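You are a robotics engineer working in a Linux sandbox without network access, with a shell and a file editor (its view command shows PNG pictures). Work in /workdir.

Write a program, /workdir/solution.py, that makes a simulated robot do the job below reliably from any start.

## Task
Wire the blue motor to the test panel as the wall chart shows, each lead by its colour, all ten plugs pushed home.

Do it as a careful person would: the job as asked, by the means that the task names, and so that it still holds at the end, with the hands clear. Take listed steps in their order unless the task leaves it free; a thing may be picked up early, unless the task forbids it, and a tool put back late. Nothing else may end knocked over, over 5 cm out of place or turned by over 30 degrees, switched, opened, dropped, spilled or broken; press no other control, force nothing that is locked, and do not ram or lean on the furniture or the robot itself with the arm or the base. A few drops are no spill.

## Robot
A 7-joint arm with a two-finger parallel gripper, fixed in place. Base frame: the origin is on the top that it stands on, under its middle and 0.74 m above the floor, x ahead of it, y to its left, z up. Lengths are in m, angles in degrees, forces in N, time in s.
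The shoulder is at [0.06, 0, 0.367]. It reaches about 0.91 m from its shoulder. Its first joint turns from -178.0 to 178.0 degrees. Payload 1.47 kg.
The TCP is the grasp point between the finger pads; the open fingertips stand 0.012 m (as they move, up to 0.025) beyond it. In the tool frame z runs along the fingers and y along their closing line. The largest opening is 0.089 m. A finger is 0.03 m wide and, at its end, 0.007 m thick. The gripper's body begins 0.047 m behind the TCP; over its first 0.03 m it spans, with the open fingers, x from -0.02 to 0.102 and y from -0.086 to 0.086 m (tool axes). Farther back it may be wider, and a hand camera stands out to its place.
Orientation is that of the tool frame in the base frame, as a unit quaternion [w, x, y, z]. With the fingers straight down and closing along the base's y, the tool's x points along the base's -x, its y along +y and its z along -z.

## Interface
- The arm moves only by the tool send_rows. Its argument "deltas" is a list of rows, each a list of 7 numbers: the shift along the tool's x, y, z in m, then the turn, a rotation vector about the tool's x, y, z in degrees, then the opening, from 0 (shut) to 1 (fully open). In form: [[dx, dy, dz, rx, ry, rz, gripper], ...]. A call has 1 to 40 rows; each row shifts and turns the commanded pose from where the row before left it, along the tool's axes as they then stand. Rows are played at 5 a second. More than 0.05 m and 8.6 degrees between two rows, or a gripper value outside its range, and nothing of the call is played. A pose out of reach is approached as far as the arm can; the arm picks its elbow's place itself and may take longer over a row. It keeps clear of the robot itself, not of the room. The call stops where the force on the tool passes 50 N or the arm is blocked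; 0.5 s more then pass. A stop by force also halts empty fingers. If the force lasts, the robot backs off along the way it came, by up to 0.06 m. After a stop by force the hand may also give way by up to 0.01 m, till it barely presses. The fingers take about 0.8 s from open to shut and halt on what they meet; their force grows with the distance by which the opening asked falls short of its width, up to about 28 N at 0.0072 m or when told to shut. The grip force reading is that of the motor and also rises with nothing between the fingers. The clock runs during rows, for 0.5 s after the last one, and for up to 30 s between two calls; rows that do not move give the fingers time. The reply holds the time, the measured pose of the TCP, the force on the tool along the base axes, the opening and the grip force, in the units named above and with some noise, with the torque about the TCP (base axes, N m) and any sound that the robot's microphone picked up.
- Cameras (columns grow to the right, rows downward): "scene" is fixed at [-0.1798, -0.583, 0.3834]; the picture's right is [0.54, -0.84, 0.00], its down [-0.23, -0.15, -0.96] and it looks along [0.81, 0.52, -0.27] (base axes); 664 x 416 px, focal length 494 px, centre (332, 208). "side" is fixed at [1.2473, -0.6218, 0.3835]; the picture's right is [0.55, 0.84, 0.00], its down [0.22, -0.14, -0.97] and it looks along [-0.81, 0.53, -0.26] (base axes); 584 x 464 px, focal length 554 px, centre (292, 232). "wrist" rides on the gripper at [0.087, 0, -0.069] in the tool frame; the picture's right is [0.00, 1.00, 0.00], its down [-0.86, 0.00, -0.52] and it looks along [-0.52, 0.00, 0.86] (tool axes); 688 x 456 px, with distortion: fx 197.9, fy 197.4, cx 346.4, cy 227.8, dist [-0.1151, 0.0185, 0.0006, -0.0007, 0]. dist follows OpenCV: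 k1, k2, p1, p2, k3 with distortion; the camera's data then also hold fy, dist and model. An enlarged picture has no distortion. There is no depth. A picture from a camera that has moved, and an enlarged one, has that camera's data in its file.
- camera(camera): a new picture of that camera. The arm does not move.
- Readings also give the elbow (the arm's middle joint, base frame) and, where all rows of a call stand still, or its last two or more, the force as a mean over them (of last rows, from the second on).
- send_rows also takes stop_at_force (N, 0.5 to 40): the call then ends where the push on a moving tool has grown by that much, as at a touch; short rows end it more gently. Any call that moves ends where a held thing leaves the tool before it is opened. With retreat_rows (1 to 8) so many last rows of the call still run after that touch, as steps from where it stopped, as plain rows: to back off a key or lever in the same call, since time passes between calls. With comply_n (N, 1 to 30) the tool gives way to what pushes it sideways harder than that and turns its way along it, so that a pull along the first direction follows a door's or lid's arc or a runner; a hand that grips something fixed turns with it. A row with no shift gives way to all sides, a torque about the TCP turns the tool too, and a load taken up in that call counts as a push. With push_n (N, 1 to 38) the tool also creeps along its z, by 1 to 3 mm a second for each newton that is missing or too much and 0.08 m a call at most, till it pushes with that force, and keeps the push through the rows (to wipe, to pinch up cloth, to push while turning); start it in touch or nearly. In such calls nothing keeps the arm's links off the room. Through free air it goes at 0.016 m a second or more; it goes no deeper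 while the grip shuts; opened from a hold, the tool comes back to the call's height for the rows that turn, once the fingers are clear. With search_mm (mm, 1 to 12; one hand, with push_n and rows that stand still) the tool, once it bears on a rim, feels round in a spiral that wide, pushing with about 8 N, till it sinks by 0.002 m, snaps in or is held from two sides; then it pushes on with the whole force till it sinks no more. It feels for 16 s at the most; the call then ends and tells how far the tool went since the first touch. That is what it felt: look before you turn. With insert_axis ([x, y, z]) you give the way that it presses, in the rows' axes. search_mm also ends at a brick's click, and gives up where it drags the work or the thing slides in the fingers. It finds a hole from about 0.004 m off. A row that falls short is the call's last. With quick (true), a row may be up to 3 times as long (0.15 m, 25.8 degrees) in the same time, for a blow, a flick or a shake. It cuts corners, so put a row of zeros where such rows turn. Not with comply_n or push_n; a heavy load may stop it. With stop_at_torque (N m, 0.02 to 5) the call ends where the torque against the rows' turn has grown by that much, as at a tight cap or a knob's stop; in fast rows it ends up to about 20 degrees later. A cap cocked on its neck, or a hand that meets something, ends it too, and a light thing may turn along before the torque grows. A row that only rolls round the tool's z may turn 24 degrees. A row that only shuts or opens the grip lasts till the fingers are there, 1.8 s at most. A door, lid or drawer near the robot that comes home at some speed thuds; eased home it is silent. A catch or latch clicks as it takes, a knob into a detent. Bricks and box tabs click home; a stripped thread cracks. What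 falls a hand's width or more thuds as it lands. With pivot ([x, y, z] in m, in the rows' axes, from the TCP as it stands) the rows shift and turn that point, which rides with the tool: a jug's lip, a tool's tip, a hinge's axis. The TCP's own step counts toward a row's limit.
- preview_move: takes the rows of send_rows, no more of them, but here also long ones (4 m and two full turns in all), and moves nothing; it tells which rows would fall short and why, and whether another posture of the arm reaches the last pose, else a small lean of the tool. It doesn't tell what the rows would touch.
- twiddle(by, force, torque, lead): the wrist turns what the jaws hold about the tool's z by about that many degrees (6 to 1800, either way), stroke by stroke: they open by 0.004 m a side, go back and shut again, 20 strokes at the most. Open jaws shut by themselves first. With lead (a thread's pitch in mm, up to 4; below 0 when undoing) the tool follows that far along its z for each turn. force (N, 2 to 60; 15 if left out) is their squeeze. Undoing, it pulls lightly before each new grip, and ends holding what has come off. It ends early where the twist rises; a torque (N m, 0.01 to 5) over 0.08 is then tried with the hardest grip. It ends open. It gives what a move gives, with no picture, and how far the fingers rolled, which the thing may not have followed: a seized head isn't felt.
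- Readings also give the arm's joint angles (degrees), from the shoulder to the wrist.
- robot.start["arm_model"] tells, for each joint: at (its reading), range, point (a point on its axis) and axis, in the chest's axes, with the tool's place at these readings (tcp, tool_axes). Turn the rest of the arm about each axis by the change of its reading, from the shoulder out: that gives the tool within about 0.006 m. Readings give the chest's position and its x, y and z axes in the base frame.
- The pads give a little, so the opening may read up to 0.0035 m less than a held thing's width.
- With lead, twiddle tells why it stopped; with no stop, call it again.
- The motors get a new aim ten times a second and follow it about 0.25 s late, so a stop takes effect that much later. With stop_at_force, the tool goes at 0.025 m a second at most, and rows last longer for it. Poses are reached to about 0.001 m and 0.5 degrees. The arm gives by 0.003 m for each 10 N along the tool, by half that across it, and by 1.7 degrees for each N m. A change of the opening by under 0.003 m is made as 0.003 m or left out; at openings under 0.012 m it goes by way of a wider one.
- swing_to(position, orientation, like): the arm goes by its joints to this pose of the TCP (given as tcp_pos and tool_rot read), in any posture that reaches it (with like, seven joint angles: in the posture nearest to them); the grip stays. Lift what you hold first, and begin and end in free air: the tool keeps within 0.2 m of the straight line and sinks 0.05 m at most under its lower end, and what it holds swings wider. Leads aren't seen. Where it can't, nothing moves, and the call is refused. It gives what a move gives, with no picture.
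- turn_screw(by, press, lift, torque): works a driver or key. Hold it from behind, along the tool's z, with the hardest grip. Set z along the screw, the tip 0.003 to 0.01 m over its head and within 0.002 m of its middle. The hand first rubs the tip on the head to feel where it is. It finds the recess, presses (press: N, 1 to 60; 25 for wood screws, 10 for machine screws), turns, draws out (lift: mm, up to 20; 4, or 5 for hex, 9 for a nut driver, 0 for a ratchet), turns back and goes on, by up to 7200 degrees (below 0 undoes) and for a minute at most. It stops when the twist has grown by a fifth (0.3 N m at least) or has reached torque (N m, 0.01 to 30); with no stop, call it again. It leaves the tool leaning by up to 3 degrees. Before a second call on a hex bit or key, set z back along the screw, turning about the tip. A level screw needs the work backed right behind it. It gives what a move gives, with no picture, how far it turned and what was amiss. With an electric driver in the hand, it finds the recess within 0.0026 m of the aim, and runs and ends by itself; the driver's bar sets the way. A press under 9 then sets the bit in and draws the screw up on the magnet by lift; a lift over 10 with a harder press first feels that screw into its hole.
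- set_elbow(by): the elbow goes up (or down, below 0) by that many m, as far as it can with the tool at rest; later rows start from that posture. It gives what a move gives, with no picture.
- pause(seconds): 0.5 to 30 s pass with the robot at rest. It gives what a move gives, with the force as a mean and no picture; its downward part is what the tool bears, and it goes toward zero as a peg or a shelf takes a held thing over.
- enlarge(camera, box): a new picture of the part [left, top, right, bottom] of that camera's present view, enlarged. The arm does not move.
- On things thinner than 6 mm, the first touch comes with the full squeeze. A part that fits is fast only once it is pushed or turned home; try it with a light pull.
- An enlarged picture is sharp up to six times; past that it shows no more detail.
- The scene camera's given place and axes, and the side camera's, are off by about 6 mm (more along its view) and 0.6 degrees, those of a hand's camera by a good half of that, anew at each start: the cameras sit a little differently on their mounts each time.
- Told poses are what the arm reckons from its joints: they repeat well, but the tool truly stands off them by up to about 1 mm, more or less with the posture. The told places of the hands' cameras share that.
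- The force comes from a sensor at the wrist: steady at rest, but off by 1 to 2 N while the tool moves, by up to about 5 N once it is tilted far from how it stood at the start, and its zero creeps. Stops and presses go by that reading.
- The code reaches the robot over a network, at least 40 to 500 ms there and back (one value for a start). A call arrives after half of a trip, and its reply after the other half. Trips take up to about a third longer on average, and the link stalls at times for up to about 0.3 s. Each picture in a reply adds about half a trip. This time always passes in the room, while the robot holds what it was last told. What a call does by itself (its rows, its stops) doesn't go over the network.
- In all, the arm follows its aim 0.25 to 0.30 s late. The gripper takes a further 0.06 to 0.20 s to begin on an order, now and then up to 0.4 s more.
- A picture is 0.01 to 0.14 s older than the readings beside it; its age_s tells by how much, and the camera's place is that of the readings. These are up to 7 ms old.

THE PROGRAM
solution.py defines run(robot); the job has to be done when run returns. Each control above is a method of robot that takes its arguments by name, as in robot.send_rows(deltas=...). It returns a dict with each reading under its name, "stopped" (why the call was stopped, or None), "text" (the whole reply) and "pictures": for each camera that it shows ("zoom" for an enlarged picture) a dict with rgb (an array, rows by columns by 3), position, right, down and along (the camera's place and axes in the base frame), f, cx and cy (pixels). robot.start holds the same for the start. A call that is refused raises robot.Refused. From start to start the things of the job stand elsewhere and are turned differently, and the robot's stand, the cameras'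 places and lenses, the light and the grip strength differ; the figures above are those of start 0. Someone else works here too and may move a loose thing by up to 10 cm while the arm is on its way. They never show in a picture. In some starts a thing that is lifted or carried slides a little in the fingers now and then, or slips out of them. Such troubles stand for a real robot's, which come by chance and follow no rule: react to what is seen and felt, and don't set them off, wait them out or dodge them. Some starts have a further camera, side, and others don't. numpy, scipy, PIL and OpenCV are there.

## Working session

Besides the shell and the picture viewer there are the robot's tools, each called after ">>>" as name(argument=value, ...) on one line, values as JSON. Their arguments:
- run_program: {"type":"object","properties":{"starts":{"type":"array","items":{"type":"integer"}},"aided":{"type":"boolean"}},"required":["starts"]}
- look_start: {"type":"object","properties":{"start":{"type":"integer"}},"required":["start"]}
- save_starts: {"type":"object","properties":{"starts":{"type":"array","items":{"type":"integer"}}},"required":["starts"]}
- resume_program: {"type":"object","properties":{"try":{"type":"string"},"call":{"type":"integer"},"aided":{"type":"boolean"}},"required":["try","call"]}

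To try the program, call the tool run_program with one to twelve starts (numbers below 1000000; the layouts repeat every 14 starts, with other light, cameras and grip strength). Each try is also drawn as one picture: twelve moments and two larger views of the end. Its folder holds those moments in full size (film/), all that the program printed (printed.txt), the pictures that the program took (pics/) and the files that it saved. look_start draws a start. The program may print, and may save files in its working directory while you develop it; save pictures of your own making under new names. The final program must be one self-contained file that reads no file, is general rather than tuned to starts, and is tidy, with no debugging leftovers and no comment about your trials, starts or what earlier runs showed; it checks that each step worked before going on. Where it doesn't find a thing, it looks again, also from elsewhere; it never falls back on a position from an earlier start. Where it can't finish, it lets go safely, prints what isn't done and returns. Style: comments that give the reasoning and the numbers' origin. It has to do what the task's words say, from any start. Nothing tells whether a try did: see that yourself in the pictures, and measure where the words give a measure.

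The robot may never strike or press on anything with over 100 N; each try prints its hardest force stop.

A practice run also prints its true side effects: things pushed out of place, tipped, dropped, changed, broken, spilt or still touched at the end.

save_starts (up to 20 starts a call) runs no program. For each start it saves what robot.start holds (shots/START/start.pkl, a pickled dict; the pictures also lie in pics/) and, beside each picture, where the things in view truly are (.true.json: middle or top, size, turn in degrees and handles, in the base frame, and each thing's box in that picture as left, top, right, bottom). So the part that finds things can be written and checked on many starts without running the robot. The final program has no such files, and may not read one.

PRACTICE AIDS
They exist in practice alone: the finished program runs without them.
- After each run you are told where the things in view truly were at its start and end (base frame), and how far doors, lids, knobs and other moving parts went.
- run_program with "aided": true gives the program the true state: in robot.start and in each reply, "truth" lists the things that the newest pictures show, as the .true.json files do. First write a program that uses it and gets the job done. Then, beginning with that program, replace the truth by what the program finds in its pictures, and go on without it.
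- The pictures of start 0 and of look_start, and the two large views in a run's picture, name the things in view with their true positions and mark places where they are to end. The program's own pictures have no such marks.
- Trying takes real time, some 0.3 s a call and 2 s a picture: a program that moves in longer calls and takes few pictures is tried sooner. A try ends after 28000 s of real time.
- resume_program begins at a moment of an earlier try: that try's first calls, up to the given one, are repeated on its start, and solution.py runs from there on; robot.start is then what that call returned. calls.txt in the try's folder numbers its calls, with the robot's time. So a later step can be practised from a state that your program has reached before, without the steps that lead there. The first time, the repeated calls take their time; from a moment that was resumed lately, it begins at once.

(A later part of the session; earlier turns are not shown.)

View /workdir/v/a.png

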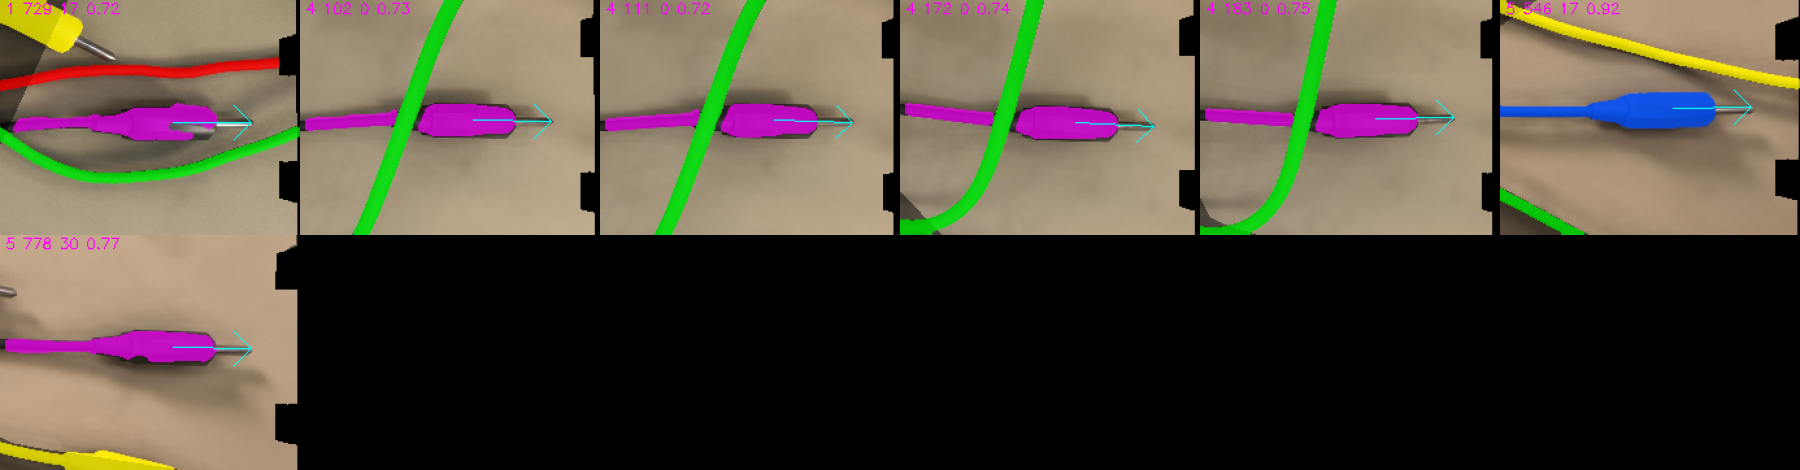

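```bash
cd /workdir && wc -l src/*.py && cat src/70_plans.py
```

```text
    80 src/00_head.py
   110 src/10_picture.py
    63 src/20_bench.py
   254 src/30_arm.py
   191 src/40_devices.py
   114 src/50_chart.py
   218 src/60_leads.py
   496 src/70_plans.py
   432 src/80_job.py
    19 src/90_run.py
  1977 total
# ------------------------------------------------------------------------- where the hand may go

# The pads' middle takes a plug this far behind its middle: they then lie on 0.021 m of its body,
# and stay 0.009 m off the face when it is home.
PAD_BACK = 0.012
FINGER_HALF_WIDTH, FINGER_THICKNESS = 0.015, 0.007
TIP_CLEARANCE = 0.0012       # the fingertips shut this far over the bench
RELEASE_GAP = 0.021          # frees a plug, and leaves the fingers 0.004 m short of its neighbours
CARRY_HEIGHT = 0.095         # of a plug's axis: clear of the plugs that are in their sockets
LOOK_RISE = 0.08             # from this far over a grip the fingers do not hide the place
TRAVEL_HEIGHT = 0.24         # of the TCP: a swing may sink 0.05 m and still clears the devices
CABLE_SPAN = 0.385           # how far a cable reaches over the bench from a plug in its socket
REACHING_LEAN = 20 * DEG     # puts the fingertips ahead of the rest of the hand


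def touch_height(lean, gap=0.024):
    """The TCP's height when the fingertips' lowest edge is on the bench."""
    return tip_reach(gap) * np.cos(lean) + FINGER_HALF_WIDTH * abs(np.sin(lean))


def gripping(point, yaw, lean):
    """The pose whose pads close on point, which is on something that lies on the bench."""
    height = touch_height(lean) + TIP_CLEARANCE
    return Pose(at_height(point - heading(yaw) * np.tan(lean) * (height - point[2]), height), yaw, lean)


def pin_in_hand(lean):
    """Where the pin's tip of a plug that was picked as planned is, in tool axes."""
    pose = gripping(np.array([-PAD_BACK, 0, PLUG_RADIUS]), 0.0, lean)
    return (np.array([PLUG_TIP, 0, PLUG_RADIUS]) - pose.position) @ pose.axes


@functools.lru_cache(maxsize=None)
def hand_points(gap):
    """Points all over the hand's boxes, 0.01 m apart at most."""
    return np.concatenate([box_corners([np.linspace(*span, int(abs(span[1] - span[0]) / 0.01) + 2) for span in box])
                           for box in hand_boxes(gap)])


@dataclass(eq=False)
class End:
    """One end of a lead and the socket that it belongs in. It is inserted once its pin is in the
    hole, and home once it has snapped in. While it is loose, plug is where it is seen to lie, and
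    line is the lead's middle line from there on."""
    colour: str
    device: Device
    index: int
    inserted: bool = False
    home: bool = False
    plug: Plug = None
    line: np.ndarray = None

    @property
    def socket(self):
        return self.device.socket(self.index)

    @property
    def outlet(self):
        """Where the cable leaves the plug once that is home."""
        return self.socket + (PLUG_END - PLUG_FRONT) * self.device.inward

    @property
    def roll(self):
        return self.facing(np.zeros(3), 0.0, 0.0, 0.0).roll

    def facing(self, held, depth, lean, bank):
        """The pose that has held, a point in tool axes, so deep in the socket."""
        axes = tool_axes(self.device.yaw, lean, bank)
        return Pose(self.socket + depth * self.device.inward - axes @ held, self.device.yaw, lean, bank).rolled_near()

    def __str__(self):
        return f"the {self.colour} plug at the {self.device.name}"


class Room:
    """The solids round the work. The hand comes from above, so what is under an overhang counts too."""

    def __init__(self, kinematics, devices):
        self.kinematics, self.devices = kinematics, devices

    @property
    def outlines(self):
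        """The corners of the solids that hide parts of the bench."""
        foot = [at_height(FOOT_RADIUS * heading(yaw), z) for yaw in np.arange(24) * 15 * DEG for z in (0.0, 0.02)]
        return [device.from_local(box_corners(box)) for device in self.devices for box in device.boxes] + [
            box_corners(BASE_PLATE), box_corners(ARM_BASE), np.array(foot)]

    def distance(self, points, plugged=()):
        """From each point to the nearest solid, below 0 inside it. The plugs of the ends in plugged
        are solids too."""
        solids = [(points, BASE_PLATE), (points, ARM_BASE)]
        solids += [(device.to_local(points), box) for device in self.devices for box in device.boxes]
        solids += [(end.device.to_local(points - end.socket + end.device.centre),
                    ((-PLUG_RADIUS, PLUG_RADIUS), (-0.06, 0.0), (0.0, SOCKET_HEIGHT + PLUG_RADIUS))) for end in plugged]
        distances = []
        for local, box in solids:
            low, high = np.array(box).T
            outside = np.maximum(at_height(low, -1.0) - local, local - high)
            distances.append(np.linalg.norm(np.maximum(outside, 0), axis=-1) + np.minimum(outside.max(axis=-1), 0))
        return np.min(distances, axis=0)

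    def clearance(self, pose, gap, plugged=()):
        return float(self.distance(pose.position + hand_points(round(gap, 3)) @ pose.axes.T, plugged).min())

    def allows(self, pose, gap, margin=0.006):
        return self.clearance(pose, gap) >= margin and self.kinematics.posture(pose) is not None

    def allows_descent(self, pose, gap):
        """Whether the hand can come straight down to a pose, and press 0.005 m beyond it."""
        return self.allows(pose, gap) and all(self.kinematics.posture(pose.at_height(z)) is not None for z in
                                              (pose.position[2] - 0.005, CARRY_HEIGHT + 0.025, TRAVEL_HEIGHT))

    def allows_path(self, poses, gap, load=np.zeros((0, 3))):
        """load: points of what is held, in tool axes."""
        return all(self.distance(pose.position + load @ pose.axes.T).min(initial=1) >= 0.01 and self.allows(pose, gap)
                   for pose in path_through(poses, 0.02, 12 * DEG))

    def bank(self, end, held, depths, lean, plugged):
        """The least bank with which the hand has room to move held through depths in a socket, or
        None. It takes one where the other device stands close beside that socket."""
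        for bank in np.array([0, 7, -7, 14, -14]) * DEG:
            poses = [end.facing(held, depth, lean, bank) for depth in np.linspace(*depths, 4)]
            if all(self.clearance(pose, RELEASE_GAP, plugged) > 0.003 and self.kinematics.posture(pose) is not None
                   for pose in poses):
                return bank
        return None

    def route(self, grip, end, plugged):
        """The poses that take a plug from its grip to 0.012 m before its socket, or None. It goes
        low and straight if it can, else round or over what is in the way."""
        pin, device = pin_in_hand(grip.lean), end.device
        bank = self.bank(end, pin, (-0.012, PLUG_TIP - PLUG_FRONT), grip.lean, plugged)
        if bank is None:
            return None
        ready = end.facing(pin, -0.012, grip.lean, bank)
        over = ready.shifted((CARRY_HEIGHT - SOCKET_HEIGHT) * UP)
        before = over.shifted(-0.03 * device.inward + np.sign(bank) * 0.02 * device.along)
        lifted = grip.shifted((CARRY_HEIGHT - PLUG_RADIUS) * UP)
        away = unit(0.7 * at_height(before.position - lifted.position, 0) - 0.07 * device.inward)
        high = (DEVICE_TOP + 0.025 - CARRY_HEIGHT) * UP
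        for between in ([], [lifted.towards(before, 0.5).shifted(-0.06 * device.inward)], [lifted.shifted(0.07 * away)],
                        [lifted.shifted(high), before.shifted(high)]):
            poses = [lifted, *between, before]
            if self.allows_path(poses, 2 * PLUG_RADIUS, pin[None]):
                return [*poses, over, ready]
        return None


# ------------------------------------------------------------------------------ what to do next

@dataclass(eq=False)
class Lead:
    """tried lists the places where it was gripped, so that what failed is not simply repeated."""
    colour: str
    ends: list
    tried: list = field(default_factory=list)
    drags: int = 0

    @property
    def loose(self):
        return [end for end in self.ends if not end.inserted]

    def other(self, end):
        return self.ends[end is self.ends[0]]

    def tries_near(self, point, reach):
        return sum(np.linalg.norm((point - place)[:2]) < reach for place in self.tried)

    @property
    def loop(self):
        """The U in which it will lie once both plugs are home: a curve as long as its cable that
        leaves both of them straight."""
        t = np.linspace(0, 1, 25)[:, None]
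        a, b = self.ends
        curves = [(1 - t) ** 2 * ((1 + 2 * t) * a.outlet - 3 * t * handle * a.device.inward)
                  + t ** 2 * ((3 - 2 * t) * b.outlet - 3 * (1 - t) * handle * b.device.inward)
                  for handle in np.arange(0.03, 0.3, 0.005)]
        return min(curves, key=lambda curve: abs(np.linalg.norm(np.diff(curve, axis=0), axis=1).sum() - CABLE_SPAN))


@dataclass
class Pick:
    """How a plug gets to its socket: the grip, the opening to come down with, and the way."""
    end: End
    plug: Plug
    grip: Pose
    gap: float
    route: list


@dataclass
class Drag:
    """How a lead gets to a better place: the fingers come down at start, gap apart, pinch it where
    it is so thick, lift it and take it to goal. With no gap they rake it there from behind."""
    lead: Lead
    start: Pose
    thickness: float
    gap: float
    lift: float = 0.0
    goal: Pose = None


def width_for_fingers(view, colour, point, yaw, thickness):
    """The opening with which the fingers come down between a lead, which runs through point towards
    yaw, and its neighbours, with from two of the map's pixels to 0.0055 m to spare on the inside.
    None if there is none."""
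    span = (-FINGER_HALF_WIDTH - 0.002, FINGER_HALF_WIDTH + 0.002)
    free = view.width_free(colour, point, yaw, span, thickness / 2 + 0.005)
    half = min(free - FINGER_THICKNESS - 0.001, thickness / 2 + 0.0055)
    return 2 * half if half >= thickness / 2 + 2 * view.step else None
< truncated lines 264-319 >
....pins + turns), self.doubts + 0.15 * np.linalg.norm(moves, axis=1))

    def drawn_in(self, end):
        """After the lead's other end has been plugged in."""
        pull = (end.outlet - self.centres - PLUG_END * self.pins) * [1, 1, 0]
        excess = np.maximum(np.linalg.norm(pull, axis=1, keepdims=True) - CABLE_SPAN, 0)
        return Forecast(self.centres + unit(pull) * excess, unit(self.pins - unit(pull) * excess / 0.04),
                        self.doubts + 0.1 * excess[:, 0])


class Planner:
    """Chooses the next step from a map of the bench. Finished leads lie in loops before the sockets
    and bury what is there. So the leads go in a fixed order, the nearest to the devices first, and
    before any is begun, those that come later are pulled until their plugs lie beside the loops.
    Costs are the numbers of drags to be expected."""
    SHIFTS = np.array([length * heading(yaw) for length in (0.03, 0.05, 0.08, 0.11, 0.15) for yaw in np.arange(24) * 15 * DEG])

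    def __init__(self, room, view, leads):
        self.room, self.view, self.leads = room, view, leads
        self.plugged = [end for lead in leads for end in lead.ends if end.inserted]
        self.distances = {}
        for lead in leads:
            if lead.loose:
                self.find_ends(lead)
        self.loops = {lead: lead.loop for lead in leads}

    def find_ends(self, lead):
        """Notes what the map shows of a lead's loose ends."""
        view, loose = self.view, lead.loose
        fast = [end for end in lead.ends if end.inserted]
        plugs = [plug for plug in view.plugs(lead.colour) if not any(self.is_in_socket(plug, end) for end in fast)]
        plugs = plugs[:len(loose)]
        line = view.cable(lead.colour, plugs[0].point(PLUG_FRONT) if plugs else (fast or loose)[0].socket)
        if line is None:
            for end in loose:
                end.plug = end.line = None
            return
        # Where it is hidden, the cable is taken to run straight on to its plug.
        for plug in plugs:
            if np.linalg.norm(line[0] - plug.centre) > 0.04:
                line = resampled([plug.point(PLUG_FRONT), plug.point(PLUG_END), *line], 0.005)
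            line = line[::-1]
        lines = [line, line[::-1]] if len(plugs) == 2 else [line[::-1], line]
        found = list(zip(plugs + [None, None], lines))[:len(loose)]
        # The ends go to the devices as they lie, so that the lead is not crossed over itself.
        if (lines[0][0] - lines[1][0]) @ (loose[0].socket - loose[-1].socket) < 0:
            found.reverse()
        for end, (plug, line) in zip(loose, found):
            end.plug, end.line = plug, line

    def is_in_socket(self, plug, end):
        """Whether a plug on the map is really the one in a socket, seen against the bench."""
        camera = self.view.camera
        raised = camera + (plug.centre - camera) * (camera[2] - end.socket[2]) / (camera[2] - plug.centre[2])
        return np.linalg.norm(raised - end.socket + PLUG_FRONT * end.device.inward) < 0.025

    def remoteness(self, lead):
        """How far from the wall a lead lies, give or take a constant."""
        line = lead.ends[0].line
        return np.inf if line is None else -float(np.mean(line @ self.view.directions[1]))

    def distance_from(self, leads, points):
        """From points to the nearest of the leads."""
        leads = tuple(leads)
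        if leads not in self.distances:
            taken = np.zeros_like(self.view.seen)
            taken[0, 0] = True
            for lead in leads:
                taken |= self.view.masks[lead.colour]
            self.distances[leads] = (ndimage.distance_transform_edt(~taken) * self.view.step).astype(np.float32)
        return self.view.read(self.distances[leads], points)

    def others(self, lead):
        return [other for other in self.leads if other is not lead]

    def beside_loops(self, lead, plugs):
        """How far plugs of a lead lie outside the ground that the leads before it cover; below 0 inside."""
        earlier = self.leads[:self.leads.index(lead)] + [other for other in self.leads if not other.loose]
        if not earlier:
            return np.ones(len(plugs.centres))
        points = [[*self.loops[other], *(end.socket for end in other.ends)] for other in earlier]
        edges = ConvexHull(np.concatenate(points)[:, :2]).equations
        return np.min([((plugs.centres + ahead * plugs.pins)[:, :2] @ edges[:, :2].T + edges[:, 2]).max(axis=1)
                       for ahead in (-PAD_BACK - FINGER_HALF_WIDTH, PLUG_FRONT)], axis=0)

    def hindrance(self, lead, end, plugs):
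        """The cost of plugs that lie as forecast. One among other leads, or turned beyond the wrist's
        travel, is easily put right; one that the hand can't get to has to be drawn by its cable."""
        def risk(margin):
            return expit(-margin / plugs.doubts)

        centres, pins = plugs.centres, plugs.pins
        grip = gripping(np.array([-PAD_BACK, 0, PLUG_RADIUS]), 0.0, 6 * DEG)
        lower_corners = np.concatenate([box_corners(box)[1::2] for box in hand_boxes(0.024)])
        ahead, aside, up = (grip.position + lower_corners @ grip.axes.T).T[..., None, None]
        hand = centres * [1, 1, 0] + ahead * pins + aside * np.cross(UP, pins) + up * UP
        radius = np.linalg.norm((centres - SHOULDER)[:, :2], axis=1)
        roll = np.abs(end.roll + wrap(yaw_of(centres - SHOULDER) - yaw_of(pins) + np.pi - end.roll))
        # The arm picks from 0.18 to 0.68 m off its shoulder, and out to 0.75 m with the pin outwards.
        access = np.min([self.room.distance(hand).min(axis=0) - 0.008, radius - 0.18,
                         np.interp(roll, [0, np.pi], [0.68, 0.75]) - radius], axis=0)
        elbow_room = self.distance_from(self.others(lead), centres + np.array([-0.027, -0.012, 0.003])[:, None, None] * pins)
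        return (2.5 * risk(access) + np.maximum(-access, 0) / 0.04
                + 5 * risk(self.view.read(self.view.inside, centres) - 0.018)
                + 1.5 * risk(self.beside_loops(lead, plugs) - 0.012)
                + risk(elbow_room.min(axis=0) - 0.019) + risk(0.08 * (188 * DEG - roll)))

    def outlook(self, lead, plugs):
        """The cost of a lead whose loose ends lie as plugs has them, with the better one first."""
        if len(plugs) == 1:
            return self.hindrance(lead, *plugs, *plugs.values())
        return np.min([self.hindrance(lead, first, plugs[first]) + self.hindrance(lead, second, plugs[second].drawn_in(first))
                       for first, second in itertools.permutations(plugs)], axis=0)

    def picks(self, lead, long_way=False):
        """(cost, Pick) for each plug that can be taken, unless it has been tried twice as it lies."""
        for end in lead.loose:
            if end.plug is not None and lead.tries_near(end.plug.centre, 0.008) < 2:
                pick, second = plan_pick(self.room, self.view, end, end.plug, self.plugged, long_way), lead.other(end)
                if pick is not None:
                    yield 0.0 if second.inserted else self.hindrance(lead, second, Forecast.as_seen(second).drawn_in(end))[0], pick

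    def holds(self, lead, end):
        """(cost, distance behind the plug's middle, Drag without its goal) for each way to get hold
        of a lead near one of its ends."""
        view, line, plug, other = self.view, end.line, end.plug, lead.other(end)
        for back in (-0.012, 0.002, 0.012, 0.022) if plug is not None else ():
            point = plug.point(-back)
            gap = width_for_fingers(view, lead.colour, point, plug.yaw, 2 * PLUG_RADIUS)
            # A plug is tall enough to be pinched by fingers that stand on the cables beside it,
            # but not if they stand on another plug, or on a cable that lies over this one.
            axis = point + np.linspace(-0.018, 0.018, 13)[:, None] * heading(plug.yaw)
            tips = axis + np.array([-0.016, -0.012, 0.012, 0.016])[:, None, None] * heading(plug.yaw + np.pi / 2)
            blocked = self.distance_from(self.others(lead), axis).min() < 0.001 or view.read(view.thick, tips).max() > 0.5
            cost = 0.0 if gap else 2.0 if blocked else 0.3
            yield cost + 10 * abs(back - 0.004), back, Drag(lead, gripping(point, plug.yaw, 0.0), 2 * PLUG_RADIUS, gap or 0.020)
        for i in range(12, min(len(line) - 6, 50), 2):
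            point, yaw, back = line[i], yaw_of(line[i - 3] - line[i + 3]), 0.005 * i - PLUG_FRONT
            # Over its first 0.15 m a cable that comes from a socket is in the air.
            if self.distance_from([lead], point) > 0.001 or other.inserted and np.linalg.norm(point - other.outlet) < 0.15:
                continue
            # A bent cable takes 0.007 m between the pads.
            gap = width_for_fingers(view, lead.colour, point, yaw, 0.007)
            yield (0.2 if gap else 3.0) + 2 * back, back, Drag(lead, gripping(point, yaw, 0.0), 0.007, gap or 0.011)
            # Along a face there is no room for the hand's width: it reaches in behind the cable instead.
            if self.room.distance(point) < 0.075:
                across = min(yaw + np.pi / 2, yaw - np.pi / 2, key=lambda side: self.room.distance(point + 0.03 * heading(side)))
                behind = point + (FINGER_HALF_WIDTH + 0.008) * heading(across)
                yield 0.6 + 2 * back, back, Drag(lead, gripping(behind, across, REACHING_LEAN), 0.007, 0.0)

    def drags(self, lead, end, back, hold):
        """The costs of the ways to move a lead by a hold, and their shifts, turns and lifts."""
        line, other, shifts = end.line, lead.other(end), self.SHIFTS
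        index = int(np.clip(round((back + PLUG_FRONT) / 0.005), 0, len(line) - 6))
        point, seen = at_height(hold.start.position if hold.gap else line[index], PLUG_RADIUS), Forecast.as_seen(end)
        in_hand = hold.gap and back < 0.06
        turns = np.repeat([0.0, -0.35, 0.35] if in_hand else [0.0], len(shifts))
        shifts = np.resize(shifts, (len(turns), 3))
        lengths = np.linalg.norm(shifts, axis=1)
        # A cable that is pushed along itself buckles to either side.
        pushed = np.maximum(shifts @ unit(line[min(index + 20, len(line) - 1)] - line[index]), 0)
        costs = 1 + 2 * lengths + 10 * pushed + 0.3 * np.abs(turns) + 0.7 * lead.tries_near(point, 0.02)
        usable = self.view.read(self.view.inside, point + shifts) > 0.025
        if in_hand:
            # The hand turns the plug the way the cable will trail, so that it does not spring back.
            rest = trailing(line[index:], shifts)
            trail = wrap(yaw_of(rest[:, 0] - rest[:, min(2, rest.shape[1] - 1)]) - hold.start.yaw)
            turns = turns + np.clip(trail, -0.6, 0.6) * (pushed < 0.03)
            pins = heading(hold.start.yaw + turns)
            plugs = {end: Forecast(point + shifts + back * pins, pins, seen.doubts + 0.002 + 0.1 * abs(back))}
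        else:
            # Far from the plug a short move only bends the cable.
            plugs = {end: seen.trailed(line[index::-1], shifts)}
            plugs[end].doubts += 0.05 * back
            usable &= (lengths > 0.04) & (shifts @ unit(line[index - 3] - line[index + 3]) < 0.3 * lengths)
        if other.inserted:
            span = max(CABLE_SPAN - PLUG_END - back - 0.01, np.linalg.norm(point - other.outlet) - 0.005)
            usable &= np.linalg.norm(point + shifts - other.outlet, axis=1) < span
        else:
            plugs[other] = Forecast.as_seen(other).trailed(line[index:], shifts)
        usable &= np.any([np.linalg.norm(plugs[each].centres - Forecast.as_seen(each).centres, axis=1) > 0.02
                          for each in plugs], axis=0)
        way = point + np.linspace(0.2, 1, 9)[:, None, None] * shifts
        from_fast = self.distance_from((each for each in self.others(lead) if len(each.loose) < 2), way)
        crossing = from_fast.min(axis=0) < 0.02
        usable &= from_fast[-1] > 0.02
        if not hold.gap:
            usable &= ~crossing & (shifts @ heading(hold.start.yaw) < -0.8 * lengths)
            costs += 0.5 * (self.distance_from(self.others(lead), way).min(axis=0) < 0.005)
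        # The lead is lifted over the plugs that lie about, or over the cables that come from the sockets.
        lifts = np.where(crossing, 0.075, 0.016) * bool(hold.gap)
        return list(zip((costs + crossing + self.outlook(lead, plugs))[usable], shifts[usable], turns[usable], lifts[usable]))

    def best_drag(self, lead):
        """(cost, Drag) for the one that leaves a lead's loose ends best placed; (inf, None) if there is none."""
        options = []
        for end in lead.loose if lead.loose[0].line is not None else ():
            for hold_cost, back, hold in self.holds(lead, end):
                starts = [replace(hold.start, yaw=hold.start.yaw + flip).rolled_near() for flip in (0.0, np.pi)[:1 + bool(hold.gap)]]
                starts = [start for start in starts if self.room.allows_descent(start, hold.gap)]
                for cost, *move in self.drags(lead, end, back, hold) if starts else ():
                    options += [(hold_cost + cost + 0.02 * abs(start.roll), hold, start, *move) for start in starts]
        for cost, hold, start, shift, turned, lift in sorted(options, key=lambda option: option[0]):
            goal = replace(start, position=start.position + shift, yaw=start.yaw + turned)
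            if self.room.allows_descent(goal, hold.gap) and self.room.allows_path([start, goal], hold.gap):
                return cost, replace(hold, start=start, lift=lift, goal=goal)
        return np.inf, None

    def step_for(self, lead):
        """A Pick, unless a Drag beforehand saves more than it costs. The more drags a lead has had,
        the less is expected of another."""
        picks = list(self.picks(lead)) or list(self.picks(lead, long_way=True) if lead.drags >= 6 else ())
        cost, pick = min(picks, key=lambda entry: entry[0], default=(np.inf, None))
        if cost < 1:
            return pick
        drag_cost, drag = self.best_drag(lead)
        return pick if cost <= drag_cost + 0.5 * lead.drags else drag

    def next_step(self):
        """A Pick or a Drag, or None if no loose end can be got at."""
        # A lead that is begun is finished first, unless it has defied eight drags.
        waiting = sorted((lead for lead in self.leads if lead.loose), key=lambda lead: (lead.drags // 8, len(lead.loose)))
        for lead in waiting[1:] if all(len(lead.loose) == 2 for lead in waiting) else ():
            if lead.drags < 2 and lead.ends[0].line is not None:
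                plugs = {end: Forecast.as_seen(end) for end in lead.ends}
                if any(self.beside_loops(lead, plug) < 0.012 for plug in plugs.values()):
                    cost, drag = self.best_drag(lead)
                    if cost < self.outlook(lead, plugs)[0] + 0.5:
                        return drag
        return next(filter(None, map(self.step_for, waiting)), None)
```

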